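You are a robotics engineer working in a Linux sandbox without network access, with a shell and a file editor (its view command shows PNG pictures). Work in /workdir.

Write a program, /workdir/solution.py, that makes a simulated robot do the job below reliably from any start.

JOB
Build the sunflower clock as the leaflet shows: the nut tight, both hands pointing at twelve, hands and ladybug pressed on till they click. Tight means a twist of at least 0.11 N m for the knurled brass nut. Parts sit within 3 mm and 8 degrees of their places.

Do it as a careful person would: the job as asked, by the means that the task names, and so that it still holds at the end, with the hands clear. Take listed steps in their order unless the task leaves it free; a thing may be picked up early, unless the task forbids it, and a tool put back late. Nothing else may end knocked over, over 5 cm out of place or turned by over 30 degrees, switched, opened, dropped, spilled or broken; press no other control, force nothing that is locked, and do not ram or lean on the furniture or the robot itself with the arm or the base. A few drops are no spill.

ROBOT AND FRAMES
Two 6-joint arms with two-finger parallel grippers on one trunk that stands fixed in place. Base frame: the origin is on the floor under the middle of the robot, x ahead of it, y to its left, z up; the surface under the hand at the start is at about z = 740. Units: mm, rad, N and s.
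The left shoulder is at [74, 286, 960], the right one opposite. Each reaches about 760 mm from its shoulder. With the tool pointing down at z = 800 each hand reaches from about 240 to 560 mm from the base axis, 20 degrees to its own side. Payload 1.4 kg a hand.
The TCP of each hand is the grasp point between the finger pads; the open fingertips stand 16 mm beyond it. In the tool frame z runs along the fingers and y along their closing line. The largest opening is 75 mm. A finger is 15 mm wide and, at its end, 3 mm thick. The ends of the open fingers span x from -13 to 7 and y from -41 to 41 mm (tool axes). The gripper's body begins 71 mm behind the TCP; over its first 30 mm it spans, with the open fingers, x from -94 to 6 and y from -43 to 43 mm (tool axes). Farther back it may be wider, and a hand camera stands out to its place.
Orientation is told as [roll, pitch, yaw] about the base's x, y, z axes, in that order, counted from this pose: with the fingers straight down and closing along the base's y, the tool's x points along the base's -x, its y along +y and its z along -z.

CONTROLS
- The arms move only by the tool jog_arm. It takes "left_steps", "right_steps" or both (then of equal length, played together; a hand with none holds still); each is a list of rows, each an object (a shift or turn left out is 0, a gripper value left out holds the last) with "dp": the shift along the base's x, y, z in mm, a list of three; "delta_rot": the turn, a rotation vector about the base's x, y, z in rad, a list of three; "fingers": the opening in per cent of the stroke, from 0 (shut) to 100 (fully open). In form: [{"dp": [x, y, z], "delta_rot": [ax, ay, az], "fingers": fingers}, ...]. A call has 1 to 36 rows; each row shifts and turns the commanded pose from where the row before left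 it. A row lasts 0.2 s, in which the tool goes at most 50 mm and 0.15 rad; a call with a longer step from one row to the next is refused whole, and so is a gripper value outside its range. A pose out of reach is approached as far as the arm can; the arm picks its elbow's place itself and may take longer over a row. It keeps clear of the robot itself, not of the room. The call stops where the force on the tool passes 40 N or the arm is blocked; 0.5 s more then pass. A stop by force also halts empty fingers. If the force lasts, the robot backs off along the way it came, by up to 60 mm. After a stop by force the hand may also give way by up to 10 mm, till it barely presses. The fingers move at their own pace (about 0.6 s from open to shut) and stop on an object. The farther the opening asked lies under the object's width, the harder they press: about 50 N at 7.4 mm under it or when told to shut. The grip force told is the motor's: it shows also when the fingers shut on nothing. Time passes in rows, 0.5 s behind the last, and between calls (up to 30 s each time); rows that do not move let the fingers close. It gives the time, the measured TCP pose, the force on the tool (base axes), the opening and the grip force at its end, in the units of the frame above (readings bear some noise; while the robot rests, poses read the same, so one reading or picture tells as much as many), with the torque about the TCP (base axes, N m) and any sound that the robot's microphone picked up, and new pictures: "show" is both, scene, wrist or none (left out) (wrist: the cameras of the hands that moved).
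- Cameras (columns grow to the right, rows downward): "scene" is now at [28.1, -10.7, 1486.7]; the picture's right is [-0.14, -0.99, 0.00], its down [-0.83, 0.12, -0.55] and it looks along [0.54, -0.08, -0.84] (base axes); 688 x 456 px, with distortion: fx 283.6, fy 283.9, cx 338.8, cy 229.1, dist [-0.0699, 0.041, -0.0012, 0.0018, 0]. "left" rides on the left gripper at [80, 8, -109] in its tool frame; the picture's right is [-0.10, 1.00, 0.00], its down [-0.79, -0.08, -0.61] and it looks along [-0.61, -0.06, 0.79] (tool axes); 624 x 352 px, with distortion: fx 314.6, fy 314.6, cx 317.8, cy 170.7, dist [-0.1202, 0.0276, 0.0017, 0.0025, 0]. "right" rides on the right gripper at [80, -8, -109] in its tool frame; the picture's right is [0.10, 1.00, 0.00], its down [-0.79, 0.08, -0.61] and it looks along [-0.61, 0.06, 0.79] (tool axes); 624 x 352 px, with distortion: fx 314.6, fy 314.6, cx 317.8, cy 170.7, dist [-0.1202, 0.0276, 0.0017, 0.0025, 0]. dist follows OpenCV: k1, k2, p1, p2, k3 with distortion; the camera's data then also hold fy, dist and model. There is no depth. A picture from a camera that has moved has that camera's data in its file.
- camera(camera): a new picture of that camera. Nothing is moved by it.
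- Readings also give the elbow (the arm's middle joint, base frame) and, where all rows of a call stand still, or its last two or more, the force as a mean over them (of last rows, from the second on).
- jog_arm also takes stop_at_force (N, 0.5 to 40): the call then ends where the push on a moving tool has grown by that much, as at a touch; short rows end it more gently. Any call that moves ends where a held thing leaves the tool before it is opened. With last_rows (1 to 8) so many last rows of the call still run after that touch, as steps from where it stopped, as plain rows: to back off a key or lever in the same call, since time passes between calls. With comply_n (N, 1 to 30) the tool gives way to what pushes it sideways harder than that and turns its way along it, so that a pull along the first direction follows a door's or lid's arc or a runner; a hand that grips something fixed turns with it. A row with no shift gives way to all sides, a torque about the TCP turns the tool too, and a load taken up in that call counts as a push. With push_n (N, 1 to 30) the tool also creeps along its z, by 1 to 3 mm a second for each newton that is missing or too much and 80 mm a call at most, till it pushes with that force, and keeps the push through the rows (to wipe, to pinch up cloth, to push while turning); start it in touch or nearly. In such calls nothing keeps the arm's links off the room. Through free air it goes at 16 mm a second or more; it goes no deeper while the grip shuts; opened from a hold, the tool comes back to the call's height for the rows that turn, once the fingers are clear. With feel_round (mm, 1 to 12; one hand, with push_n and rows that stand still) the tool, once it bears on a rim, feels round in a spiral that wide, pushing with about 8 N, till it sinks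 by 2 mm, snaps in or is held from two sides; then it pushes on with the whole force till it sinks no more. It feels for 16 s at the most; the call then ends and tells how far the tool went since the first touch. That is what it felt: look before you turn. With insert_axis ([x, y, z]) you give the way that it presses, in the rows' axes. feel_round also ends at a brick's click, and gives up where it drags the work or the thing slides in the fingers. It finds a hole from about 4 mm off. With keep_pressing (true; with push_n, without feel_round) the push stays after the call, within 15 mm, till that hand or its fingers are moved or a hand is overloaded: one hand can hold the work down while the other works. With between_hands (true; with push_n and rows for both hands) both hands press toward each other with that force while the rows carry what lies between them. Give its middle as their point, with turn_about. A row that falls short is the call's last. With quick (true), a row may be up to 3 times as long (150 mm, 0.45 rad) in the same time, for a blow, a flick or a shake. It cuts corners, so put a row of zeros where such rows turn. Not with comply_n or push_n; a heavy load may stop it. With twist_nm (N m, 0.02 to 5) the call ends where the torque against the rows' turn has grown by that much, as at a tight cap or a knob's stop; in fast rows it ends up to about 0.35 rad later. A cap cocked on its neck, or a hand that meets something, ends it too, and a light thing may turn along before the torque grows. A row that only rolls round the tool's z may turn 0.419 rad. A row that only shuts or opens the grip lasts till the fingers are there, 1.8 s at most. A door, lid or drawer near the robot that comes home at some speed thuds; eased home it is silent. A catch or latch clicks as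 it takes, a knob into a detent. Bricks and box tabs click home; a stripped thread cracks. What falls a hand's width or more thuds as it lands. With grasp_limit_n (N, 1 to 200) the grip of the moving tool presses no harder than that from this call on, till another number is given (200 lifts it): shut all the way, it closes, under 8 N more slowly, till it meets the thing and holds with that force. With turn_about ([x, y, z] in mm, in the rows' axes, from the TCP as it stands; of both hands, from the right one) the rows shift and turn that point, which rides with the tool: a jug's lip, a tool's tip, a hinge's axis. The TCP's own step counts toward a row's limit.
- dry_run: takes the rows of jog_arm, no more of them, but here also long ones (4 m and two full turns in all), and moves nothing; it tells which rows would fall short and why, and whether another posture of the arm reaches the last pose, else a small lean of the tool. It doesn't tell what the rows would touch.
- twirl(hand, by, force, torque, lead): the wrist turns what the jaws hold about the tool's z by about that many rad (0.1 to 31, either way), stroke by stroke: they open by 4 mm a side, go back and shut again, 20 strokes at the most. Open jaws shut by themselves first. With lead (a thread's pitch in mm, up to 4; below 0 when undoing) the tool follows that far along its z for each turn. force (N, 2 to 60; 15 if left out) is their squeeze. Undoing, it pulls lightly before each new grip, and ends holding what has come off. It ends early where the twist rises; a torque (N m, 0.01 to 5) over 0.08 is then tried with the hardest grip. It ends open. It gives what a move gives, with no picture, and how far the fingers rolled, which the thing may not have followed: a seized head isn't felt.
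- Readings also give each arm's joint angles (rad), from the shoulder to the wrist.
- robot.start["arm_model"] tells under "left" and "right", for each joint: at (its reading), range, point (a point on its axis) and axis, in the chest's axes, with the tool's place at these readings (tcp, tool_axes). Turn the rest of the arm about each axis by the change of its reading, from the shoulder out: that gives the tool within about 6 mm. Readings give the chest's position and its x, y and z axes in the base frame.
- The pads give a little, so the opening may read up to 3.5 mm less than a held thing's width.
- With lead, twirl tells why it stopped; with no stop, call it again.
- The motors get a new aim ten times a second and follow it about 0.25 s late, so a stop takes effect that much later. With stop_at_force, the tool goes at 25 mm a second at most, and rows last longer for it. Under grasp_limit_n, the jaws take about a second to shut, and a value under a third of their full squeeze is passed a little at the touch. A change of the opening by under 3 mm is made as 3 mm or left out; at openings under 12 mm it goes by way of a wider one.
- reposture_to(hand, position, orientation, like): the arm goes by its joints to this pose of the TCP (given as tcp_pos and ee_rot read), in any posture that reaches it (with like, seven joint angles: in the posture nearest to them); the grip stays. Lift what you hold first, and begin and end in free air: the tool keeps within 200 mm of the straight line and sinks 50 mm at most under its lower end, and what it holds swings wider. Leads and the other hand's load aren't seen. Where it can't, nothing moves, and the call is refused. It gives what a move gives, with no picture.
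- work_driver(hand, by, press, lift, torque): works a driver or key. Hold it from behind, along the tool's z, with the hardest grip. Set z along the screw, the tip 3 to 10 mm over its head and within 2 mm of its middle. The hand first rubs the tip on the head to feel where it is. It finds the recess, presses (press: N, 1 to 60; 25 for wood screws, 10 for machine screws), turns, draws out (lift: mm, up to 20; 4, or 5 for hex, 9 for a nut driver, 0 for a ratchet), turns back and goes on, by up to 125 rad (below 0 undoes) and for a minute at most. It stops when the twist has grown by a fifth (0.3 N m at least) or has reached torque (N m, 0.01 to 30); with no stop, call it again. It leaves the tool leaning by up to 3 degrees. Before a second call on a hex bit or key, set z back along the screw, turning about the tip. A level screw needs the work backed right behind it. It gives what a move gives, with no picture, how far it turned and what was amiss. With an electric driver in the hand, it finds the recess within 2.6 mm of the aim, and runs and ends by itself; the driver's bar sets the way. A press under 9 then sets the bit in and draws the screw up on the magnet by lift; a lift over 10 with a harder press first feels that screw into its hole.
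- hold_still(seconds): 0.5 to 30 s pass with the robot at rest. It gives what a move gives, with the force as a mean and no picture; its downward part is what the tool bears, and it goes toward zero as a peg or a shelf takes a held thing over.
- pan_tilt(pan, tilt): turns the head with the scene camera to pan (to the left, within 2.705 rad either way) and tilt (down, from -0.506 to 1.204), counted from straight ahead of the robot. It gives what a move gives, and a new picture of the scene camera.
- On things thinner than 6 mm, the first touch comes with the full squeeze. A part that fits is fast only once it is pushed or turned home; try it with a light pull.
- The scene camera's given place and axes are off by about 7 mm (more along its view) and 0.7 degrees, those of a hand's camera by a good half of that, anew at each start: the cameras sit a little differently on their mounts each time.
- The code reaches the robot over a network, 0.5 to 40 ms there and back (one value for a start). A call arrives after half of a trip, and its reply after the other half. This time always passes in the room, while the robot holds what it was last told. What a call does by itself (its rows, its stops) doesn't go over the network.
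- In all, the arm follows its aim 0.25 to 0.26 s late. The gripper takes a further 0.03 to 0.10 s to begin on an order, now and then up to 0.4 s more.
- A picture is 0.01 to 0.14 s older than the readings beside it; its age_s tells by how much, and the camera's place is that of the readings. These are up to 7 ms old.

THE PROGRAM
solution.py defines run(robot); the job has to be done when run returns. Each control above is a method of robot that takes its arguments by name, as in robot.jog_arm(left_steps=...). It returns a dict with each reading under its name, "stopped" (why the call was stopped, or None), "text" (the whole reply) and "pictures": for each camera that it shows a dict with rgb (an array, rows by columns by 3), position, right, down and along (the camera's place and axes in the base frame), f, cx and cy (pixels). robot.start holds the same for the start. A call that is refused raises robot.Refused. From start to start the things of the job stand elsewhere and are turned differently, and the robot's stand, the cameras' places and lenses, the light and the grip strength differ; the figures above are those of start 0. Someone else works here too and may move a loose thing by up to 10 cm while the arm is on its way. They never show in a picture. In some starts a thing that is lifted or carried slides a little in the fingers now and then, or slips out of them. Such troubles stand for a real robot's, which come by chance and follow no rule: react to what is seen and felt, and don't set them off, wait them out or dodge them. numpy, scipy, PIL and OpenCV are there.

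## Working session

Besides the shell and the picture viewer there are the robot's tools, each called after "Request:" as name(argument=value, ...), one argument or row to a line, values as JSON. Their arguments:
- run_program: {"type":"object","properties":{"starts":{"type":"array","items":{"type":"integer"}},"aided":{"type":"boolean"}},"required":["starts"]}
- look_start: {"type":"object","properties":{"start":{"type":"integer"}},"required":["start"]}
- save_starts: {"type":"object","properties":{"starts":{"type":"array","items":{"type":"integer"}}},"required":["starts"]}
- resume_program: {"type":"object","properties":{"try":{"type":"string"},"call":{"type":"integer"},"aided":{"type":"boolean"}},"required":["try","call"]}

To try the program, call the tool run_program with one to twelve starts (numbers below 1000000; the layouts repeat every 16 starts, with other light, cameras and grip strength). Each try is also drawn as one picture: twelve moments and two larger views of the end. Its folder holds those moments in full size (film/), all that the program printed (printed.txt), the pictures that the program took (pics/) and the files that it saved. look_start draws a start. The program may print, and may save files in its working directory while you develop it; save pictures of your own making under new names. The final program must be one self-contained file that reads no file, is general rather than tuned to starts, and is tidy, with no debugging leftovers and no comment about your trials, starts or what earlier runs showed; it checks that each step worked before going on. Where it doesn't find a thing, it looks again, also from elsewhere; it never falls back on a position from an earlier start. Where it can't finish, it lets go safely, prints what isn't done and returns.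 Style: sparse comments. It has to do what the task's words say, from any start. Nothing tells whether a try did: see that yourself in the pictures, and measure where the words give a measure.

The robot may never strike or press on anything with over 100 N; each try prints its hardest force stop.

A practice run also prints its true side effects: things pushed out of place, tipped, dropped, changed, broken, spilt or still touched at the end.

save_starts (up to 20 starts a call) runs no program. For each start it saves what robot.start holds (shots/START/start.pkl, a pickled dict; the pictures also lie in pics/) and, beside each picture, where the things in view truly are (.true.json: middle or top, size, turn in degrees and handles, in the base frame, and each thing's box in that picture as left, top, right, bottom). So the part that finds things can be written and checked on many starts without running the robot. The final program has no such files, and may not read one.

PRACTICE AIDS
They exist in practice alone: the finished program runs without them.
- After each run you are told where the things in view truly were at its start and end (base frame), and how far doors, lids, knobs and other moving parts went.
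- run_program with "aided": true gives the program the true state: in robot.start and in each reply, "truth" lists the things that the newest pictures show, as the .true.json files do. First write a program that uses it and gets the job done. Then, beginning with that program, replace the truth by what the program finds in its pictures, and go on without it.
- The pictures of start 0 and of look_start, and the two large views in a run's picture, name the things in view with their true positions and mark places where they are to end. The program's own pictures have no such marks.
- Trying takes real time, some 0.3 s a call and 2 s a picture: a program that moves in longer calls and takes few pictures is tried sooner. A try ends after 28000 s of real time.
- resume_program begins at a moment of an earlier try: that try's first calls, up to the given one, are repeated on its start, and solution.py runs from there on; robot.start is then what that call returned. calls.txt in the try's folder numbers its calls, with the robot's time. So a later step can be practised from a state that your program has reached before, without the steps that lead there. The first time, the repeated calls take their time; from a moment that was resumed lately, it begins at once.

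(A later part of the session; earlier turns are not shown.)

```bash
cd /workdir && ls src dev runs | head -120 && wc -l src/* && cat build.sh && cat src/45_arm.py
```

```text
dev:
__pycache__
back.pkl
cal4.pkl
calls.pkl
calls.py
crop.py
dialT.pkl
e1.py
e2.py
e3.py
ed.py
h.py
hand.pkl
j.py
j2.py
j3.py
j4.py
j5.py
ld.py
lg.sh
lib0.py
mont.py
off.py
pk.py
rec.py
sh.py
sheet.py
sweep.pkl
t1.py
t10.py
t11.py
t12.py
t13.py
t14.py
t15.py
t16.py
t17.py
t18.py
t19.py
t2.py
t20.py
t21.py
t22.py
t23.py
t24.py
t25.py
t26.py
t27.py
t28.py
t29.py
t3.py
t30.py
t31.py
t32.py
t33.py
t34.py
t4.py
t5.py
t6.py
t7.py
t8.py
t9.py
tr.py
v.py
x.py
x2.py
z.py

runs:
002_start1
003_start5
004_start4
005_start4
006_start4
007_start4
008_start4
009_start4
010_start4
011_start4
012_start4
013_start4
014_start4
015_start4
016_start4
017_start4
018_start16
018_start17
018_start18
018_start19
019_start20
020_start20
021_start10
021_start4
022_start4
023_start4
024_start4
025_start4
026_start4
027_start4
028_start4
029_start10
029_start9
030_start33
030_start42
031_start24
031_start31
032_start24

src:
10_geom.py
20_vision.py
25_hand.py
30_parts.py
35_find.py
40_kin.py
45_arm.py
50_bench.py
60_plan.py
70_hands.py
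  112 src/10_geom.py
  294 src/20_vision.py
   32 src/25_hand.py
  136 src/30_parts.py
  127 src/35_find.py
   63 src/40_kin.py
  187 src/45_arm.py
  260 src/50_bench.py
  201 src/60_plan.py
  349 src/70_hands.py
  207 src/80_job.py
 1968 total
#!/bin/sh
# usage: build.sh [dev file to append]; without one, the final program
cd /workdir
if [ -n "$1" ]; then cat src/[0-9]*.py $1 > solution.py; else cat src/[0-9]*.py | grep -v '#D$' > solution.py; fi


LEVER = np.array([420.0, 420.0, 300.0, 240.0, 170.0, 60.0])
WRIST = np.array([0, 0, 0, 1, 1, 1])


class Trouble(Exception):
    """A step went wrong and has to be begun anew."""


def tool_pose(reply, side):
    return pose(reply[side + "_tcp_pos"], Rotation.from_euler("xyz", reply[side + "_ee_rot"]).as_matrix() @ DOWN)


def stance(p, yaw, pitch=0.0):
    return pose(p, about(2, yaw) @ about(1, pitch) @ DOWN)


class Arm:
    """Poses are true ones; q is what the motors read. Their aim leads that by centre, give or take the friction."""

    def __init__(self, robot, side):
        self.robot, self.side = robot, side
        self.chain = Chain(robot.start["arm_model"][side], np.array(robot.start["chest position"]))
        self.aim, self.doubt = tool_pose(robot.start, side), 0.5
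        self.offset, self.centre = np.zeros(6), np.zeros(6)
        self.friction = np.array([4.5, 14.0, 5.0, 3.0, 4.0, 3.5]) * 1e-3
        self.play, self.lag, self.pushing, self.heard = 0.003, 0.0, 0.0, ""
        self.parked, self.calibrated, self.wall = False, False, 500.0
        self.q = self.chain.ik(tool_pose(robot.start, side))
        self.take(robot.start)
        self.mount = self.find_mount(robot.start["pictures"][side])

    def find_mount(self, pic):
        view = View(pic)
        given = inv(view.T) @ tool_pose(self.reply, self.side)
        hand = [(gripper(self.side, round(self.width, 1)), HERE)]
        found = fit(view, hand, given, [6, 4, 6, 0.005, 0.005, 0.005], reaches=(30, 25, 15, 10, 8, 5, 3, 2))
        return inv(found.T if found.good(0.4, 60) else given)

    def take(self, reply):
        q = self.chain.ik(tool_pose(reply, self.side))
        self.lag = float(np.clip(self.lag + (q[0] - self.q[0]) / self.play, -1, 1))
        self.reply, self.q, self.width = reply, q, reply[self.side + "_width"]
        self.heard += str(reply.get("heard", ""))

    @property
    def joints(self):
        return self.q + self.offset - np.eye(6)[0] * self.play * self.lag

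    @property
    def T(self):
        return self.chain.fk(self.joints)

    def bearing(self, p):
        return math.atan2(p[1] - self.chain.base[1], p[0] - self.chain.base[0])

    def points(self, opening):
        return gripper_points(self.side, float(min(75, math.ceil(opening))))

    def slack(self, T, opening=40):
        """How freely the arm takes the pose T; below zero it can't, or meets the wall or the plate that it stands on."""
        q = self.chain.ik(T) - self.offset
        slack = self.chain.slack(q)
        if slack > 0 and T[0, 3] < 345:
            P = np.vstack([apply(U, self.points(opening)) for U in (T, self.chain.fk(q))])
            if ((P[:, 0] < 168) & (P[:, 2] < 854) & (np.abs(P[:, 1]) < 490)).any():
                return -1.0
        if slack > 0 and T[1, 3] > self.wall - 330:
            wrist = apply(T, [[-45, 0, -140], [-45, 0, -250]])
            if max(apply(T, self.points(opening))[:, 1].max() + 25, wrist[:, 1].max() + 75) > self.wall:
                return -1.0
        return slack

    def view(self):
        view = View(self.reply["pictures"][self.side], self.T @ self.mount)
        view.hand = [(gripper(self.side, round(self.width, 1)), inv(self.mount))]
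        return view

    def jog(self, rows, show=False, **options):
        self.parked = False
        try:
            self.take(self.robot.jog_arm(**{self.side + "_steps": rows}, show="wrist" if show else "none", **options))
        except self.robot.Refused as refusal:
            raise Trouble("a move was refused: %s" % refusal) from None
        why = self.reply["stopped"] or next((key for key in self.reply if "out of reach" in key), None)
        if why:
            self.aim, self.doubt, self.pushing = self.chain.fk(self.q + self.centre), 1.0, 0.0
        return why

    def grip(self, opening, show=False):
        self.jog([{"fingers": min(100.0, opening / 0.75)}] + [{}] * show, show)

    def follow(self, path, opening=None, show=False, free=True, push=0.0, **options):
        """Runs through true joint angles, a row each, leading every joint by its friction and the push down.

        Gives why it was stopped; in free air a stop is trouble."""
        q0, steps = self.q, np.diff(np.vstack([self.joints, path]), axis=0)
        rows, way, lag, pushes = [], np.zeros(6), self.lag, np.broadcast_to(push, len(path))
        total, aim = np.abs(steps.sum(0)) * LEVER, self.aim
        for k, goal in enumerate(path):
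            ahead = steps[k:k + 3].sum(0)
            way = np.where((np.abs(ahead) * LEVER > 0.3) | ((way == 0) & (total > 0.15)), np.sign(ahead), way)
            lag = way[0] or lag
            wanted = goal - self.offset + np.eye(6)[0] * self.play * lag
            lead = self.centre + way * self.friction + (self.chain.flex(goal, -UP * pushes[k]) if pushes[k] else 0)
            T = self.chain.fk(np.clip(wanted + lead, self.chain.low, self.chain.high))
            n = math.ceil(max(norm(T[:3, 3] - aim[:3, 3]) / 49, norm(rotvec(T[:3, :3] @ aim[:3, :3].T)) / 0.148, 1))
            for left in range(n, 0, -1):
                dp = ((T[:3, 3] - aim[:3, 3]) / left).round(1)
                turn = (rotvec(T[:3, :3] @ aim[:3, :3].T) / left).round(4)
                aim = pose(aim[:3, 3] + dp, rot(turn) @ aim[:3, :3])
                rows.append({"dp": dp.tolist(), "delta_rot": turn.tolist()})
        if opening is not None:
            rows[0]["fingers"] = min(100.0, opening / 0.75)
        rows += [{}] * show
        for k in range(0, len(rows), 36):
            why = self.jog(rows[k:k + 36], show and k + 36 >= len(rows), **options)
            if why and free:
                raise Trouble("the %s arm was stopped: %s" % (self.side, why))
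            if why:
                return why
        self.aim, self.pushing = aim, pushes[-1]
        if free:
            lead = self.chain.ik(aim) - self.q - self.centre
            moved = (self.q - q0) * way > 0.003
            error = lead - np.where(moved, way * self.friction, np.clip(lead, -self.friction, self.friction))
            self.centre += error * self.doubt
            if self.doubt < 1:
                self.friction = np.clip(self.friction + 0.1 * np.clip(error * way, -0.01, 0.01), 0.001, 0.06)
            self.doubt = 1.0 if self.doubt == 1 and not moved[:4].all() else 0.5
        return None

    def straight(self, A, B, step=25.0):
        shift, turn = B[:3, 3] - A[:3, 3], rotvec(B[:3, :3] @ A[:3, :3].T)
        n = math.ceil(max(norm(shift) / step, norm(turn) / 0.1))
        return [self.chain.ik(pose(A[:3, 3] + shift * s, rot(turn * s) @ A[:3, :3])) for s in np.arange(1, n + 1) / max(n, 1)]

    def arc(self, A, B):
        """From A to B by way of the joints, without sinking under the straight line or swinging out to the wall."""
        a, b = self.chain.ik(A), self.chain.ik(B)
        n = math.ceil(max(np.abs(b - a).max() / 0.135, abs(b[0] - a[0] - b[5] + a[5]) / 0.135,
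                          (np.abs(b - a) * LEVER)[[0, 2]].max() / 42, norm(B[:3, 3] - A[:3, 3]) / 42, 1))
        path = []
        for s in np.arange(1, n + 1) / n:
            q = a + (b - a) * s
            P = self.chain.fk(q)
            P[2, 3] = A[2, 3] + (B[2, 3] - A[2, 3]) * s
            P[1, 3] = min(P[1, 3], max(A[1, 3], B[1, 3], self.wall - 200))
            level = self.chain.ik(P)
            path.append(level if self.chain.slack(level - self.offset) > 0 else q)
        return path

    def glide(self, path, **options):
        """Follows a path and eases into its end."""
        path = [self.joints] + path
        return self.follow(path[1:-1] + [0.3 * path[max(-2, -len(path))] + 0.7 * path[-1], path[-1]], **options)

    def line(self, T, step=25.0, **options):
        return self.glide(self.straight(self.T, T, step), **options)

    def trimmed(self, H, goal):
        """Joints that bring what is held at H to the goal's place and heading, with the turret and elbow at rest."""
        def miss(q):
            E = inv(goal) @ self.chain.fk(q) @ H
            return np.r_[E[:3, 3], heading(E)]

        q, moves = self.joints, np.eye(6)[[1, 3, 4, 5]]
        for _ in range(3):
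            J = np.array([miss(q + 1e-4 * d) - miss(q) for d in moves]).T / 1e-4
            q = q - np.linalg.solve(J, miss(q)) @ moves
        return q

    def aim_at(self, H, goal, within):
        """Sets the wrist so that the shoulder alone will lower what is held at H to the goal; gives that last turn."""
        for _ in range(5):
            error = self.trimmed(H, goal) - self.joints
            reach = np.abs(error * WRIST * LEVER)
            if reach.max() < within:
                break
            self.follow([self.joints + error * (reach > within / 2)])
        return max(0.0, (self.trimmed(H, goal) - self.joints)[1])

    def bear(self, T, force, rows=4, **options):
        """Stays at the pose T, in touch, and changes the push down."""
        pushes = np.r_[np.linspace(self.pushing, force, rows + 1)[1:], force]
        return self.follow([self.chain.ik(T)] * len(pushes), free=False, push=pushes, **options)
```

```bash
cd /workdir && cat src/10_geom.py src/30_parts.py src/40_kin.py
```

```text
import cmath
import contextlib
import functools
import itertools
import math

import cv2
import numpy as np
from scipy.optimize import least_squares, linear_sum_assignment
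from scipy.spatial import ConvexHull
from scipy.spatial.transform import Rotation

TABLE = 740.0
DOWN = np.diag([-1.0, 1.0, -1.0])
UP = np.array([0.0, 0.0, 1.0])
HERE = np.eye(4)


# ---------------------------------------------------------------- geometry

def rot(v):
    return cv2.Rodrigues(np.asarray(v, float))[0]


def rotvec(R):
    return Rotation.from_matrix(R).as_rotvec()


def pose(p=(0, 0, 0), R=None):
    T = np.eye(4)
    T[:3, 3] = p
    if R is not None:
        T[:3, :3] = R
    return T


def flat(x, y, z, yaw=0.0):
    return pose((x, y, z), rot([0, 0, yaw]))


def raised(T, h):
    return pose(T[:3, 3] + UP * h, T[:3, :3])


def levelled(T, z):
    return flat(T[0, 3], T[1, 3], z, heading(T))


def inv(T):
    return pose(-T[:3, :3].T @ T[:3, 3], T[:3, :3].T)


def apply(T, P):
    return np.asarray(P, float) @ T[:3, :3].T + T[:3, 3]


def twist(x):
    return pose(x[:3], rot(x[3:]))


def untwist(T):
    return np.r_[T[:3, 3], rotvec(T[:3, :3])]


def heading(T):
    return math.atan2(T[1, 0], T[0, 0])


def lean(T):
    return math.acos(min(1.0, max(-1.0, T[2, 2])))


def wrap(a):
    return (a + math.pi) % (2 * math.pi) - math.pi


def norm(v):
    return float(np.linalg.norm(v))


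def unit(v):
    return v / (np.linalg.norm(v, axis=-1, keepdims=True) + 1e-12)


def circle(r, n=24, at=(0, 0)):
    a = np.arange(n) * 2 * math.pi / n
    return np.c_[np.cos(a), np.sin(a)] * r + at


def rect(x0, x1, y0, y1):
    return np.array([[x0, y0], [x1, y0], [x1, y1], [x0, y1]], float)


def turned(outline, a):
    return outline @ rot([0, 0, a])[:2, :2].T


def inset(outline, d):
    e = unit(np.roll(outline, -1, 0) - outline)
    n1 = np.c_[-e[:, 1], e[:, 0]]
    n0 = np.roll(n1, 1, 0)
    return outline + d * (n0 + n1) / (1 + (n0 * n1).sum(1))[:, None]


def ring(outline, z):
    return np.c_[outline, np.full(len(outline), float(z))]


def prism(outline, z0, z1, bevel=0.0):
    if not bevel:
        return [ring(outline, z0), ring(outline, z1)]
    return [ring(outline, z0), ring(outline, z1 - bevel), ring(inset(outline, bevel), z1)]


# ---------------------------------------------------------------- the kit
# Each part's origin is on its underside, under its hole; x points to twelve or to its tip.

DECK, PEG_TOP, PEG_RING, BUG_PIN = 16.0, 27.0, 68.0, -172.0
RAIL, DIAL_STAND = 18.0, 24.0


def mirrored(half):
    half = np.array(half, float)
    return np.vstack([half * [1, -1], half[::-1]])


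def keyed(half, cut):
    return np.array([[-half, -half], [half, -half], [half, half - cut], [half - cut, half], [-half, half]])


def rod(radius, z0, z1, bevel=0.0, x=0.0, n=16):
    return prism(circle(radius, n, (x, 0)), z0, z1, bevel)


def back_shape():
    boards = [circle(86.2, 48), rect(-183.4, -80, -10.4, 10.4), rect(-155.4, -134.6, -29.3, 29.3)]
    pegs = [turned(rect(-7, 7, -3, 3) + [PEG_RING, 0], k * math.pi / 6) for k in range(12)]
    pegs += [rect(-4.1, 4.1, -4.1, 4.1) + [-145, y] for y in (19, -19)]
    return Shape([("green", prism(b, 0, DECK, 0.4)) for b in boards]
                 + [("wood", prism(p, DECK, PEG_TOP, 0.9)) for p in pegs]
                 + [("pin", rod(2.6, DECK, 37, 0.6, 44, 10)), ("pin", rod(3, DECK, 23.5, 0.6, BUG_PIN, 12))])


def movement_shape():
    return Shape([("black", prism(keyed(28.2, 14.1), 0, 22, 1)), ("pin", rod(5.05, 22, 46.9, 0.8)),
                  ("white", rod(3.2, 46.9, 56.4, 0.4)), ("pin", rod(1.7, 56.4, 64.6, 0.6, n=10))])


def petal_shape(colour):
    half = [(-11.9, 7.9), (5, 11.8), (16.7, 15.6), (26.4, 16.5), (37.1, 13.4), (47.5, 7), (54.4, 1.6)]
    return Shape([(colour, prism(mirrored(half), 0, 13.8, 1.8))],
                 [(colour, ring(rect(-7.25, 7.25, -3.2, 3.2), 13.8), "hole")])


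def leaf_shape():
    half = [(-10.1, 8), (3.9, 11.5), (17.7, 17), (28, 18.1), (39.7, 14.5), (50.9, 7.5), (58.2, 1.7)]
    return Shape([("leaf", prism(mirrored(half), 0, 14, 1.8))],
                 [("leaf", ring(rect(-4.35, 4.35, -4.35, 4.35), 14), "hole")])


def dial_shape():
    return Shape([("brown", rod(78.2, 0, 5, 0.5, n=48)), ("brown", rod(20.5, 5, 14.7, n=24))],
                 [("brown", ring(circle(5.5, 16), 14.7), "hole")])


def nut_shape(foot):
    return Shape([("brass", rod(12.85, foot, 8.5, 0.5, n=24))], [("brass", ring(circle(5.1, 16), 8.5), "hole")], 1.2)


def hand_shape(colour, hub, hole, blade):
    return Shape([(colour, rod(hub, 0, 8.5, n=24)), (colour, prism(mirrored(blade), 0, 1.5))],
                 [(colour, ring(circle(hole, 12), 8.5), "hole")], 1.2)


def ladybug_shape():
    dome = [ring(circle(10.6 * math.cos(a)), 7.8 + 8.6 * math.sin(a)) for a in (0, 0.35, 0.7, 1.05, 1.35)]
    head = [ring(circle(4.4 * math.cos(a), 12, (9.8, 0)), 5 + 4.4 * math.sin(a)) for a in (-1.2, -0.6, 0, 0.6, 1.2)]
    return Shape([("red", [ring(circle(10.6), 0)] + dome), ("black", head)], step=1.2)


def rack_shape():
    rails = [prism(rect(x - 2.7, x + 2.7, -58.5, 58.5), 7.7, RAIL) for x in (0, 33.3)]
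    return Shape([("wood", p) for p in [prism(rect(-19.5, 78.3, -60.7, 60.7), 0, 7.7)] + rails])


SHAPES = {
    "back": back_shape(), "movement": movement_shape(), "orange petal": petal_shape("orange"),
    "yellow petal": petal_shape("yellow"), "leaf": leaf_shape(), "dial": dial_shape(), "nut": nut_shape(0),
    "hour hand": hand_shape("white", 7.9, 2.95, [(7, 2.65), (29, 5.4), (43, 0.95)]),
    "minute hand": hand_shape("red", 7.6, 1.7, [(7, 2.5), (45.2, 3.65), (66.5, 0.7)]),
    "ladybug": ladybug_shape(), "rack": rack_shape(),
}
# On the dial the nut's side mirrors the brown, and only its top shows.
NUT_TOP = nut_shape(7.7)
STAND = Shape([("wood", rod(58, 0, DIAL_STAND))])
LEAFLET = Shape([("white", [ring(rect(0, 220, -215, 215), 0), ring(rect(110, 115, -215, 215), 280)])], step=100)
ON_RACK = {"nut": flat(0, -44, RAIL), "hour hand": flat(0, 0, RAIL), "minute hand": flat(0, 42, RAIL)}


def petal_seat(hour):
    return flat(0, 0, 0, -hour * math.pi / 6) @ flat(PEG_RING, 0, DECK)


# The leaflet's steps: each kind with its seats on the back.
SEATS = {
    "movement": [flat(0, 0, 8)],
    "orange petal": [petal_seat(h) for h in range(12) if h % 3 == 0],
    "yellow petal": [petal_seat(h) for h in range(12) if h % 3],
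    "leaf": [flat(-145, 19 * s, DECK, s * math.pi / 2) for s in (1, -1)],
    "dial": [flat(0, 0, 31)],
    "nut": [flat(0, 0, 46.8)],
    "hour hand": [flat(0, 0, 56.6)],
    "minute hand": [flat(0, 0, 65.8)],
    "ladybug": [flat(BUG_PIN, 0, DECK)],
}

# Heights at which a part that is off its mark comes to stand on its way down.
LEDGES = {
    "movement": [DECK], "orange petal": [PEG_TOP], "yellow petal": [PEG_TOP], "leaf": [PEG_TOP],
    "dial": [72.6, 64.4, 54.9, 37], "nut": [72.6, 64.4], "hour hand": [72.6, 64.4], "minute hand": [72.6],
    "ladybug": [23.5],
}
TIGHTEST = {"dial": 54.9, "nut": 64.4}
THREAD_START, TIGHT = 53.9, 0.11
SNAPS = ("hour hand", "minute hand", "ladybug")

ENDS, SIDES = (0, math.pi), (math.pi / 2, -math.pi / 2)
ANY = tuple(k * math.pi / 6 for k in range(12))
ALONG = tuple(a + b for a in ENDS for b in (0, 0.55, -0.55))


def holds(yaws, x, z, width):
    """For each heading to take a part by: where the fingertips go (along x, above the underside) and its width there."""
    return dict.fromkeys(yaws, (x, z, width))


PETAL_HOLDS = {**holds(ENDS, 25, 2.5, 33), **holds(SIDES, 21.25, 2.5, 66.3)}
HOLDS = {
    "movement": holds(ANY[::3], 0, 10.5, 56.4), "orange petal": PETAL_HOLDS, "yellow petal": PETAL_HOLDS,
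    "leaf": {**holds(ENDS, 26, 2.5, 36), **holds(SIDES, 24.05, 2.5, 68.3)}, "dial": holds(ANY, 0, 7, 41.5),
    "nut": holds(ANY, 0, 2.5, 25.7), "hour hand": holds(ALONG, 0, 2, 15.8), "minute hand": holds(ALONG, 0, 2, 15.5),
    "ladybug": holds(ALONG, 0, 1.5, 21),
}
# How a fingertip draws a part: how high it hooks behind it, or else how high it rubs, from and to where beyond its middle.
PURCHASES = {
    "movement": (None, 22, -9, -26), "dial": (10.5, 5, -30, -55), "ladybug": (5, 16.4, 4, -4),
    **dict.fromkeys(("orange petal", "yellow petal", "leaf"), (8.5, 14, 10, -10)), **dict.fromkeys(ON_RACK, (5, 8.5, 4, -4)),
}


# ---------------------------------------------------------------- the arms

JOINTS = [0, 1, 3, 4, 5, 6]
STIFFNESS = np.array([80.0, 80.0, 80.0, 10.0, 10.0, 10.0])


def about(axis, a):
    c, s = math.cos(a), math.sin(a)
    return np.array([[[1, 0, 0], [0, c, -s], [0, s, c]], [[c, 0, s], [0, 1, 0], [-s, 0, c]],
                     [[c, -s, 0], [s, c, 0], [0, 0, 1]]][axis])


class Chain:
    """Kinematics in closed form: a turret, three parallel pitch joints, a yaw joint and a roll joint."""

    def __init__(self, model, chest):
        # The left arm counts its turret, yaw and roll the other way round.
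        sign, middle = np.array([1, 0, 0, 0, 1, 1]) * (model["axis"][0][2] - 1) + 1, np.eye(6)[4] * math.pi / 2
        q, *stops = (np.c_[model["at"], model["range"]][JOINTS].T - middle) * sign + middle
        self.low, self.high = np.sort(stops, axis=0)
        P, roll = np.array(model["point"])[JOINTS] + chest, unit(np.array(model["axis"][-1]))
        self.base = P[0] * [1, 1, 0]
        wrist = P[5] + roll * (roll @ (P[4] - P[5]))
        plane = (np.vstack([P[1:4], wrist]) - self.base) @ about(2, q[0])
        spots = plane[:, 2] + 1j * plane[:, 0]
        self.shoulder = spots[0]
        self.links = np.diff(spots) * np.exp(-1j * np.cumsum(q[1:4]))
        self.tool = np.eye(4)
        axes = Rotation.from_matrix(np.array(model["tool_axes"]).T).as_matrix()
        self.tool = inv(self.fk(q)) @ pose(np.array(model["tcp"]) + chest, axes)
        self.flange = inv(self.tool)

    def fk(self, q):
        w = self.shoulder + self.links @ np.exp(1j * np.cumsum(q[1:4]))
        turret = about(2, q[0])
        R = turret @ about(1, q[1] + q[2] + q[3]) @ about(0, q[4] - math.pi / 2) @ about(2, q[5])
        return pose(self.base + turret @ [w.imag, 0, w.real], R) @ self.tool

    def ik(self, T):
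        """The joints for T; beyond reach, those of the stretched arm."""
        W = T @ self.flange
        x, y, z = W[:3, 3] - self.base
        turret = math.atan2(y, x)
        R = about(2, -turret) @ W[:3, :3]
        pitch = math.atan2(R[0, 2], R[2, 2]) % (2 * math.pi)
        upper, fore, hand = self.links
        d = z + 1j * math.hypot(x, y) - self.shoulder - hand * cmath.exp(1j * pitch)
        cosine = (abs(d) ** 2 - abs(upper) ** 2 - abs(fore) ** 2) / (2 * abs(upper) * abs(fore))
        elbow = math.acos(min(1.0, max(-1.0, cosine))) - cmath.phase(fore / upper)
        lift = cmath.phase(d / (upper + fore * cmath.exp(1j * elbow)))
        yaw = math.pi / 2 - math.asin(min(1.0, max(-1.0, R[1, 2])))
        return np.array([turret, lift, elbow, pitch - lift - elbow, yaw, math.atan2(R[1, 0], R[1, 1])])

    def flex(self, q, force):
        """How far the motors' aim must lead for the tool to push with this force."""
        p = self.fk(q)[:3, 3]
        return np.array([(self.fk(q + d)[:3, 3] - p) @ force for d in np.eye(6) * 1e-3]) / STIFFNESS

    def slack(self, q):
        """How far q is from the joints' stops and from the stretched arm."""
        return min((q - self.low).min(), (self.high - q).min(), (q[2] - 0.45) / 3)
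```

```bash
cd /workdir && cat src/50_bench.py src/60_plan.py
```

```text
# ---------------------------------------------------------------- what lies where

BENCH = (190, 800, -740, 700)
TURNS = {"movement": ANY[::3], "orange petal": ENDS, "yellow petal": ENDS, "leaf": ENDS, "rack": ENDS}


class Thing:
    def __init__(self, kind, T, racked=False):
        self.kind, self.T, self.racked = kind, T, racked

    @property
    def shape(self):
        return SHAPES[self.kind]

    @property
    def middle(self):
        return apply(self.T, self.shape.middle)

    @property
    def perched(self):
        """Whether it lies on or against something; the dial's stand counts as table."""
        return self.T[2, 3] > TABLE + 5 + DIAL_STAND * (self.kind == "dial") or lean(self.T) > 0.1

    def floors(self):
        return (TABLE + DIAL_STAND, TABLE) if self.kind == "dial" else (TABLE,)


def stand_off(T, distance=75.0):
    return T @ pose((-0.15 * distance, 0, -distance))


class Bench:
    """The table as far as it is known, and the moves that serve to know it."""

    def __init__(self, robot):
        self.robot = robot
        self.arms = [Arm(robot, "right"), Arm(robot, "left")]
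        self.clock = self.rack = self.held = self.H = self.lost = None
        self.working, self.threaded = self.arms[0], False
        self.built = [(SHAPES["back"], HERE)]
        self.open = {kind: list(seats) for kind, seats in SEATS.items()}
        self.loose, self.doubted, self.fixtures, self.ground = [], [], {}, None
        self.skew = np.zeros(3)

    def obstacles(self, without=None):
        things = [(s, self.clock @ T) for s, T in self.built] if self.clock is not None else []
        things += [(SHAPES["rack"], self.rack)] if self.rack is not None else []
        return things + list(self.fixtures.items()) + [(t.shape, t.T) for t in self.loose if t is not without]

    def travel(self, arm, T, opening=None, show=False):
        """To the pose T, as low as clears everything."""
        for other in self.arms:
            if other is not arm:
                self.park(other)
        self.working = arm
        self.cross(arm, T, opening, show)

    def cross(self, arm, T, opening=None, show=False):
        points = arm.points(max(arm.width, opening or 0))
        if self.held and arm is self.working:
            points = np.vstack([points, apply(self.H, self.held.shape.points[::3])])
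        A, things = arm.T, self.obstacles(self.held)

        def clear(q):
            U = arm.chain.fk(q)
            P = apply(U, points)
            return P[:, 2].min() > TABLE + 18 and arm.slack(U, arm.width) > -1 and gap(P, things) > 11

        for z in np.r_[np.arange(min(A[2, 3], T[2, 3]), 900, 10), 900]:
            a, b = raised(A, max(0, z - A[2, 3])), raised(T, max(0, z - T[2, 3]))
            over = [arm.chain.ik(a)] + arm.arc(a, b)
            if all(clear(p + (q - p) * s) for p, q in zip(over, over[1:]) for s in (0, 0.33, 0.67)):
                break
        rise = arm.straight(A, a, 30)
        if rise and opening is not None:
            arm.follow(rise)
            rise = []
        arm.glide(rise + over[1:] + arm.straight(b, T, 30), opening=opening, show=show)

    def park(self, arm):
        if not arm.parked:
            turn = -1.25 if arm.side == "right" else math.asin(min(0.85, (arm.wall - 150 - arm.chain.base[1]) / 240))
            self.cross(arm, stance(arm.chain.base + [240 * math.cos(turn), 240 * math.sin(turn), 960], min(turn, 0.3)))
            arm.parked = True

    def on_rack(self):
        return [(SHAPES["rack"], HERE)] + [(t.shape, ON_RACK[t.kind]) for t in self.loose if t.racked]

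    def set_rack(self, T):
        self.rack = T
        for thing in self.loose:
            if thing.racked:
                thing.T = T @ ON_RACK[thing.kind]

    def is_built(self, kind, T):
        middle = apply(inv(self.clock) @ T, SHAPES[kind].middle)
        return any(s is SHAPES[kind] and norm((apply(U, s.middle) - middle)[:2]) < 25 for s, U in self.built)

    def missing(self, kind):
        at_hand = [t.kind for t in self.loose + [self.held] if t] + ["nut"] * self.threaded
        return max(0, len(self.open[kind]) - at_hand.count(kind))

    def is_new(self, thing):
        others = [t for t in self.loose if t.kind == thing.kind or not (t.perched or thing.perched)]
        return not self.is_built(thing.kind, thing.T) and all(norm(t.middle - thing.middle) > 20 for t in others)

    def survey(self):
        """Finds the clock and the loose parts from above, with the arms out of the way."""
        for arm in self.arms:
            self.park(arm)
        if self.ground is None:
            self.loose = [Thing(kind, HERE, True) for kind in ON_RACK]
            edge = find_left_edge(View(self.robot.pan_tilt(pan=0.45, tilt=1.05)["pictures"]["scene"]))
            log("edge", edge)  #D
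            if edge is not None:
                left = self.arms[1]
                left.wall, left.parked = edge + 55, False
                self.park(left)
        self.loose = [t for t in self.loose if t.kind in ON_RACK or t.perched]
        clock = rack = None
        for pan, tilt in ((0, 1.05), (-0.45, 1.05), (0.45, 1.05), (0, 0.85)):
            view = View(self.robot.pan_tilt(pan=pan, tilt=tilt)["pictures"]["scene"])
            view.T[:3, 3] += self.skew
            for T in spot(view, self.built, TABLE, BENCH, least=0.45):
                if self.clock is not None and norm((self.clock - T)[:2, 3]) < 15:
                    view.T[:2, 3] += (self.clock - T)[:2, 3]
                    T = self.clock if abs(heading(inv(T) @ self.clock)) < 0.1 else levelled(T, TABLE)
                self.clock = clock = T if clock is None else clock
            if clock is None:
                continue
            for T in spot(view, self.on_rack(), TABLE, BENCH, least=0.6) if rack is None else ():
                rack = T
                self.set_rack(T)
            if LEAFLET not in self.fixtures and (foot := find_leaflet(view)) is not None:
                self.fixtures[LEAFLET] = foot
            for kind in filter(self.missing, SEATS):
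                z = TABLE + DIAL_STAND * (kind == "dial")
                for T in spot(view, [(SHAPES[kind], HERE)], z, BENCH, len(self.open[kind]) + 2, least=0.6):
                    thing = Thing(kind, T)
                    doubts = sum(t.kind == kind and norm(t.middle - thing.middle) < 20 for t in self.doubted)
                    if self.missing(kind) and self.is_new(thing) and doubts < 2:
                        self.loose.append(thing)
            if self.rack is not None and not any(map(self.missing, SEATS)):
                break
        if clock is None or self.rack is None:
            raise Trouble("the %s is not to be seen" % ("clock's back" if clock is None else "rack"))
        if self.ground is None:
            self.ground = np.vstack([apply(T, s.corners)[:, :2] for s, T in self.obstacles() if s is not LEAFLET])
            self.arms[1].wall = max(self.arms[1].wall, self.ground[:, 1].max() + 125)
            self.fixtures.update({STAND: levelled(t.T, TABLE) for t in self.loose if t.kind == "dial"})
        log("survey", [(k, self.missing(k)) for k in SEATS if self.missing(k)], [(t.kind[:3], t.T[:2, 3].round()) for t in self.loose])  #D

    def eyeing(self, arm, target, yaw, pitch, distance):
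        """The tool's pose that has target in the clear part of its picture."""
        T = stance((0, 0, 0), arm.bearing(target) + yaw, pitch)
        T[:3, 3] = target - T[:3, :3] @ (np.array([-0.49, 0, 0.87]) * distance + arm.mount[:3, 3])
        return T

    def calibrate(self, arm):
        """Learns how far each joint is off its reading, from several views of the clock."""
        first = not any(a.calibrated for a in self.arms)
        start, seen = self.clock, []
        sigma = np.r_[[0.03] * 6, (10, 10, 0.1) if first else (2, 2, 0.01)]

        def misfit(x):
            clock = inv(levelled(start, TABLE) @ flat(x[6], x[7], 0, x[8]))
            each = [untwist(clock @ arm.chain.fk(q + x[:6]) @ T) / [1.5, 1.5, 0.8, 0.004, 0.004, 0.004] for q, T in seen]
            return np.r_[np.concatenate(each), x / sigma]

        for yaw, pitch in ((-0.9, -0.2), (0, -0.55), (0, 0.1), (0.9, -0.2)):
            poses = (self.eyeing(arm, levelled(self.clock, TABLE)[:3, 3], yaw * -SIDE[arm.side] * k, pitch - more, d)
                     for k, more, d in ((1, 0, 255), (0.8, 0.2, 280), (0.7, 0.4, 310), (0.6, 0.55, 350), (0.5, 0.7, 380)))
            T = next((T for T in poses if arm.slack(T, 75) > 0.02 and T[2, 3] > 835), None)
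            if T is None:
                continue
            self.travel(arm, T, show=True)
            view = arm.view()
            found = self.clock_in(view, [20, 20, 20, 0.1, 0.1, 0.1], (30, 20, 14, 10, 8, 5, 3, 2, 2))
            if found is not None:
                seen.append((arm.joints - arm.offset, arm.mount @ inv(view.T) @ found))
                x = least_squares(misfit, np.zeros(9), x_scale=sigma).x
                log(" cal", untwist(inv(self.clock) @ found) * DEG, x * 1e3)  #D
                arm.offset, self.clock = x[:6], levelled(start, TABLE) @ flat(x[6], x[7], 0, x[8])
        if len(seen) < 2:
            raise Trouble("the %s hand's camera doesn't find the clock" % arm.side)
        arm.calibrated = True
        shift = (self.clock - start)[:3, 3] * [1, 1, 0]
        if first and norm(shift) < 30:
            self.skew = shift
            for T in [t.T for t in self.loose] + list(self.fixtures.values()) + [self.rack]:
                T[:3, 3] += shift

    def clock_in(self, view, sigma, reaches, others=()):
        found = refine(view, self.built, self.clock, sigma, others, reaches)
        if not found.good(0.5, 40):
            for T in spot(view, self.built, TABLE, around(self.clock, 130), least=0.4):
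                again = refine(view, self.built, T, np.maximum(sigma, [8, 8, 3, 0, 0, 0.1]), others, (20, 14, 8, 5, 3, 2, 2))
                found = max(found, again, key=lambda f: f.share)
        log("   clock %.2f %d" % (found.share, found.count), untwist(inv(self.clock) @ found.T) * DEG)  #D
        return found.T if found.good(0.36, 30) else None

    def pin_down(self, view, thing, T, turns=(0,), reaches=(10, 7, 5, 3, 2, 2), sigma=None, pivot=HERE, shape=None):
        """The best fit of a thing near the pose T; sigma is the doubt about a pivot on the thing."""
        mid, others = pose(thing.shape.middle), [(s, U) for s, U in self.obstacles(thing) if norm((U - T)[:2, 3]) < 220]
        if sigma is None:
            firm = thing.kind in SNAPS or thing.kind == "nut"
            sigma = [4, 4, 3, 0.1, 0.1, 0.15] if lean(T) > 0.06 else [6, 6, 0.3 if firm else 2, 0.01, 0.01, 0.2]
        parts = [(shape or thing.shape, inv(pivot))]
        fits = [refine(view, parts, T @ mid @ flat(0, 0, 0, a) @ inv(mid) @ pivot, sigma, others, reaches) for a in turns]
        found = max(fits, key=lambda f: f.share + 0.03 * (f is fits[0]))
        found.T = found.T @ inv(pivot)
        if thing.kind == "dial":
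            found.T, lead = dial_heading(view, found.T)
            found.share *= lead > 0.04
            log("   dial lead %.2f" % lead)  #D
        log("   %s %s %d" % (thing.kind, " ".join("%.2f" % f.share for f in fits), found.count), untwist(inv(T) @ found.T) * DEG)  #D
        return found

    def rescan_rack(self, view):
        mid = pose(SHAPES["rack"].middle)
        for T in spot(view, self.on_rack(), TABLE, around(self.rack, 130), least=0.4):
            fits = [refine(view, self.on_rack(), T @ mid @ flat(0, 0, 0, a) @ inv(mid), [6, 6, 2, 0.01, 0.01, 0.2],
                           reaches=(14, 10, 7, 5, 3, 2, 2)) for a in ENDS]
            found = max(fits, key=lambda f: f.share)
            log("   rack %.2f %.2f z %.1f" % (fits[0].share, fits[1].share, found.T[2, 3]), untwist(inv(self.rack) @ found.T) * DEG)  #D
            if found.good(0.4, 60):
                self.set_rack(found.T)

    def rescan(self, view, target):
        """Brings the target and the things near it up to date."""
        if target.racked:
            self.rescan_rack(view)
        box, guesses = around(pose(target.middle), 115), [target.T]
        for kind in SEATS:
            mine = [t for t in self.loose if t.kind == kind and not t.perched and norm(t.middle - target.middle) < 200]
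            for z in mine[0].floors() if mine and (kind != "dial" or target in mine) else ():
                poses = [T for T in spot(view, [(SHAPES[kind], HERE)], z, box, len(mine) + 1) if not self.is_built(kind, T)]
                cost = np.array([[norm(apply(T, t.shape.middle) - t.middle) for T in poses] for t in mine])
                for i, j in zip(*linear_sum_assignment(np.sqrt(cost))):
                    if mine[i] is target and cost[i, j] < 150:
                        guesses.append(poses[j])
                    elif cost[i, j] < 25:
                        found = self.pin_down(view, mine[i], poses[j], TURNS.get(kind, (0,)))
                        mine[i].T = found.T if found.good(0.45, 12) else mine[i].T
        turns, seen = TURNS.get(target.kind, (0,)), Fit(None, 0.0, 0)
        for T in guesses + [None]:
            if seen.share < 0.8 and (T is not None or seen.count):
                found = self.pin_down(view, target, seen.T if T is None else T, turns)
                seen = found if found.good(seen.share + 0.02, 12) else seen
        if not seen.good(0.45, 12):
            self.lose(target, "the %s isn't where it was")
        target.T = seen.T

    def lose(self, thing, why):
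        self.loose = [t for t in self.loose if t is not thing]
        self.doubted.append(thing)
        self.lost = thing.middle
        raise Trouble(why % thing.kind)


# ---------------------------------------------------------------- choosing a way

PITCHES = (0.0, -0.2, -0.35, -0.5, -0.63, -0.75, -0.85, 0.25)
LEANS = (0.45, 0.6, 0.75, 0.9, 1.0)
DETOUR = 0.6


@functools.lru_cache(maxsize=None)
def hold(kind, pitch, yaw):
    """The tool's pose in the frame of the part that it takes."""
    x, z, _ = HOLDS[kind][yaw]
    R = stance((0, 0, 0), yaw, pitch)[:3, :3]
    anchor = 4 if pitch < 0 else -2 if pitch > 0 else 0
    return pose(np.array([x, 0, z + 3 * abs(math.sin(pitch))]) - R @ [anchor, 0, TIP], R)


def foremost(scores):
    """The better ways of each arm."""
    ranked = [sorted((w for w in scores if w[0].side == side), key=scores.get, reverse=True) for side in SIDE]
    return [way for ways in ranked for n, way in enumerate(ways[:24]) if n < 4 or scores[way] > scores[ways[0]] - 0.35]


def beyond(P, points):
    """How far points of the plane lie outside the hull of others."""
    walls = ConvexHull(points[:, :2]).equations
    return (P[..., :2] @ walls[:, :2].T + walls[:, 2]).max(-1)


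def apart(P, things):
    return np.min([np.full(P.shape[:-1], 99.0)] + [beyond(P, apply(T, b)) for s, T in things for b in s.blocks], axis=0)


def between(A, B, n):
    """Level poses from A to B, A left out."""
    turn = wrap(heading(B) - heading(A))
    return [flat(*(A + (B - A) * s)[:3, 3], heading(A) + turn * s) for s in np.arange(1, n + 1) / n]


class Planner(Bench):
    """A way is (arm, pitch, yaw): the tool's lean about its closing line, and its heading on the part."""

    def rate(self, kind, T, way, things, lift=50):
        """How well a way serves for the part at the pose T; None if it doesn't."""
        arm, pitch, yaw = way
        U, width = T @ hold(kind, pitch, yaw), HOLDS[kind][yaw][2]
        slack = arm.slack(U, width + 16)
        if slack > 0.012:
            slack = min(slack, arm.slack(raised(U, lift)), arm.slack(stand_off(U), width + 16))
        if slack <= 0.012:
            return None
        points = arm.points(width + 8)
        if apply(U, points[-18:])[:, 2].min() < TABLE + 6:
            return None
        room = min(gap(apply(V, points), things) for V in (U, stand_off(U, 20)))
        if room < 0.5:
            return None
        awkward = 0.1 * abs(math.sin(yaw)) * (kind in SNAPS) + 0.1 * (width > 60)
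        return 2.5 * min(slack - 0.08, 0) + 0.04 * min(room - 5, 0) - 0.5 * pitch ** 2 - 0.1 * abs(pitch) - awkward

    def ways(self, kind):
        return list(itertools.product(self.arms, PITCHES, HOLDS[kind]))

    def takes(self, thing, T, ways=None):
        things = [(s, U) for s, U in self.obstacles(thing) if norm((U - T)[:2, 3]) < s.radius + 200]
        rated = ((way, self.rate(thing.kind, T, way, things)) for way in ways or self.ways(thing.kind))
        return {way: score for way, score in rated if score is not None}

    def puts(self, kind, seat, clock, things):
        if kind == "nut":
            spans = {(arm, pitch): np.ptp(self.stroke(arm, pitch, clock)) for arm in self.arms for pitch in PITCHES}
            return {way: 0.15 * min(spans[way[:2]] - 2.5, 0) - 2 * way[1] ** 2 for way in self.ways(kind) if spans[way[:2]] > 0.5}
        lift = LEDGES[kind][0] - seat[2, 3] + 25
        rated = ((way, self.rate(kind, clock @ seat, way, things, lift)) for way in self.ways(kind))
        return {way: score - 1.5 * way[1] ** 2 for way, score in rated if score is not None}

    def stroke(self, arm, pitch, clock):
        """The widest span of headings through which the arm can turn the nut."""
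        seat, G = levelled(clock, TABLE) @ SEATS["nut"][0], hold("nut", pitch, 0)
        yaws = arm.bearing(seat[:3, 3]) + np.arange(-2.2, 2.21, 0.1)
        free = [all(arm.slack(flat(*seat[:3, 3], a) @ raised(G, h)) > 0.035 for h in (0, 35)) for a in yaws]
        spans = [[a for a, _ in group] for ok, group in itertools.groupby(zip(yaws, free), lambda pair: pair[1]) if ok]
        widest = max(spans, key=len, default=[0])
        return widest[0], widest[-1]

    def places(self, thing):
        """Points of the table that have room for the thing's middle, the nearest to the clock first."""
        x, y = np.meshgrid(np.arange(250, 620, 20.0), np.arange(-560, 500, 20.0))
        P, size = np.c_[x.ravel(), y.ravel()], thing.shape.bound
        taken = self.obstacles(thing) + [(SHAPES[k], self.clock @ s) for k in self.open for s in self.open[k]]
        room = np.minimum(apart(P, taken), -beyond(P, self.ground))
        order = np.argsort(np.hypot(*(P - [380, self.clock[1, 3]]).T) - 4 * np.minimum(room, size + 30))
        return [P[k] for k in order if room[k] > size + 4]

    def relay(self, thing, takes, puts):
        """The score of a way and a pose on the table to bring the thing to, from where one of the puts can take it."""
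        options, ideal = [], 1.3 * max(takes.values()) + max(puts.values())
        for n, place in enumerate(self.places(thing)[:150]):
            if len({k for *_, k in options}) > 5 and max(options, key=lambda option: option[0])[0] > ideal - 0.01 * n:
                break
            for yaw in ANY:
                T = flat(*place, TABLE, yaw) @ pose(-thing.shape.middle * [1, 1, 0])
                there = self.takes(thing, T, foremost(takes))
                onward = self.takes(thing, T, foremost(puts)) if there else None
                if onward:
                    way = max(there, key=lambda w: there[w] + takes[w])
                    score = 0.3 * there[way] + takes[way] + max(onward[w] + puts[w] for w in onward) - 0.002 * n
                    options.append((score, way, T, n))
        return max(options, key=lambda option: option[0], default=(-9, None, None, 0))[:3]

    def plan(self, kind):
        """The next move for this kind: the thing, a seat, a way to take it, and a pose on the table if it goes by one."""
        things, seats = [t for t in self.loose if t.kind == kind], self.open[kind]
        if not things:
            raise Trouble("no %s is to be seen" % kind)
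        takes = [self.takes(t, t.T) for t in things]
        puts = [self.puts(kind, s, self.clock, self.obstacles()) for s in seats]
        direct = [[max(((a[w] + b[w], w) for w in a if w in b), key=lambda pair: pair[0], default=(-9, None))
                   for b in puts] for a in takes]
        relayed = np.add.outer(*([max(a.values(), default=-3) for a in rated] for rated in (takes, puts))) - DETOUR
        worth = np.maximum(relayed, [[score for score, _ in row] for row in direct])

        def urge(pair):
            i, j = pair
            way = direct[i][j][1] if worth[i, j] > relayed[i, j] else max(takes[i], key=takes[i].get, default=None)
            return worth[i, j] + (way is not None and 0.6 * (not way[0].parked))

        i, j = max(zip(*linear_sum_assignment(-worth)), key=urge)
        score, way = direct[i][j]
        if takes[i] and puts[j] and score < relayed[i, j]:
            other, carry, T = self.relay(things[i], takes[i], puts[j])
            if other - DETOUR > score:
                return things[i], seats[j], carry, T
        return things[i], seats[j], way, None

    def purchase(self, thing, arm, lane):
        """A pose of the shut tool that draws the thing along the lane, its push and its longest stroke; or None."""
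        hook, top, start, end = PURCHASES[thing.kind]
        foot, others = np.r_[thing.middle[:2], thing.T[2, 3]], self.obstacles(thing)
        options = [(a, start, top, 4.0, start - end) for a in LEANS]
        if hook:
            P = apply(thing.T, thing.shape.points) - foot
            P = P[(np.abs(np.cross(P, lane)[:, 2]) < 12) & (P[:, 2] > hook - 3)]
            options[:0] = [(a, ((P[:, 2] - hook + 2.3) * math.tan(a + 0.17) - P @ lane).max() + 4.5, hook, 0.0, 64) for a in LEANS]
        for (a, behind, z, push, longest), spin in itertools.product(options, SIDES):
            U = stance(foot - lane * behind + UP * z, math.atan2(-lane[1], -lane[0]), -a) @ flat(0, 0, -TIP, spin)
            if min(arm.slack(V, 0) for V in (U, raised(U, 25), stand_off(U))) > 0.015 and gap(apply(U, arm.points(0)), others) > 3:
                return U, push, longest
        return None

    def pull(self, thing):
        """The best way to draw a thing nearer with a fingertip: score, arm and shift."""
        others = [(s, U) for s, U in self.obstacles(thing) if s is not STAND and norm((U - thing.T)[:2, 3]) < s.radius + 330]
        outline_, options = apply(thing.T, thing.shape.points[::4]), []
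        stand = self.fixtures.get(STAND) if thing.kind == "dial" and thing.T[2, 3] > TABLE + 12 else None
        for arm, turn in itertools.product(self.arms, (0, 0.3, -0.3, 0.6, -0.6)):
            lane = about(2, turn) @ unit((arm.chain.base - thing.middle) * [1, 1, 0])
            U, push, longest = self.purchase(thing, arm, lane) or (None, 0, 0)
            for length in range(min(16, longest or 1), longest + 1, 16):
                shift = lane * length
                if (arm.slack(pose(shift) @ U, 0) < 0.015 or gap(apply(pose(shift) @ U, arm.points(0)), others) < 3
                        or apart(outline_ + shift, others).min() < 2
                        or stand is not None and norm((thing.middle + shift - stand[:3, 3])[:2]) > 45):
                    break
                left = norm((thing.middle + shift - arm.chain.base)[:2])
                score = max(self.takes(thing, pose(shift) @ thing.T).values(), default=-left / 400)
                options.append((score - 0.05 * abs(turn) - 0.02 * push, arm, shift))
        return max(options, key=lambda option: option[0], default=(-9, None, None))

    def strain(self, clock):
        """How far beyond easy reach the open seats would lie."""
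        total = 0.0
        for kind, seats in self.open.items():
            arms = self.arms
            if kind in ON_RACK:
                arms = [min(arms, key=lambda arm: norm(self.rack[:3, 3] - arm.chain.base))]
            for seat in seats:
                p = apply(clock @ seat, SHAPES[kind].middle * (kind not in ON_RACK))
                reach = min(norm((p - arm.chain.base)[:2]) for arm in arms)
                total += (max(0, reach - (440 if kind in ON_RACK else 490), 3 * (265 - p[0])) / 50) ** 2
        return total

    def better_place(self):
        """A way to take the clock by its movement and a pose to slide it to, where its open seats are nearer; or None."""
        clock, seat = levelled(self.clock, TABLE), SEATS["movement"][0]
        mine = [(s, T) for s, T in self.built if s is not SHAPES["movement"]]
        others = self.obstacles()[len(self.built):]
        outline_ = np.vstack([apply(T, s.points[s.points[:, 2] < 0.1][::3]) for s, T in mine])
        goals = [flat(*(clock[:3, 3] + [x, y, 0]), heading(clock) + a)
                 for x in range(-140, 1, 20) for y in range(-120, 121, 20) for a in (0, 0.4, -0.4, 0.9, -0.9, 1.5, -1.5)]
        costs = [self.strain(T) + norm((T - clock)[:2, 3]) / 100 + abs(wrap(heading(T) - heading(clock))) for T in goals]
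        here = self.puts("movement", seat, clock, [(s, clock @ T) for s, T in mine] + others)
        most = 0.7 * self.strain(clock) - 0.5
        for k in [k for k in np.argsort(costs) if costs[k] < most][:250]:
            swept = np.array([apply(T, outline_) for T in between(clock, goals[k], 6)])
            if beyond(swept[-1], self.ground).max() < 3 and apart(swept, others).min() > min(10, apart(apply(clock, outline_), others).min()):
                for way in sorted(here, key=here.get, reverse=True):
                    if all(self.rate("movement", T @ seat, way, others) is not None for T in between(clock, goals[k], 4)):
                        return way, goals[k]
        return None
```

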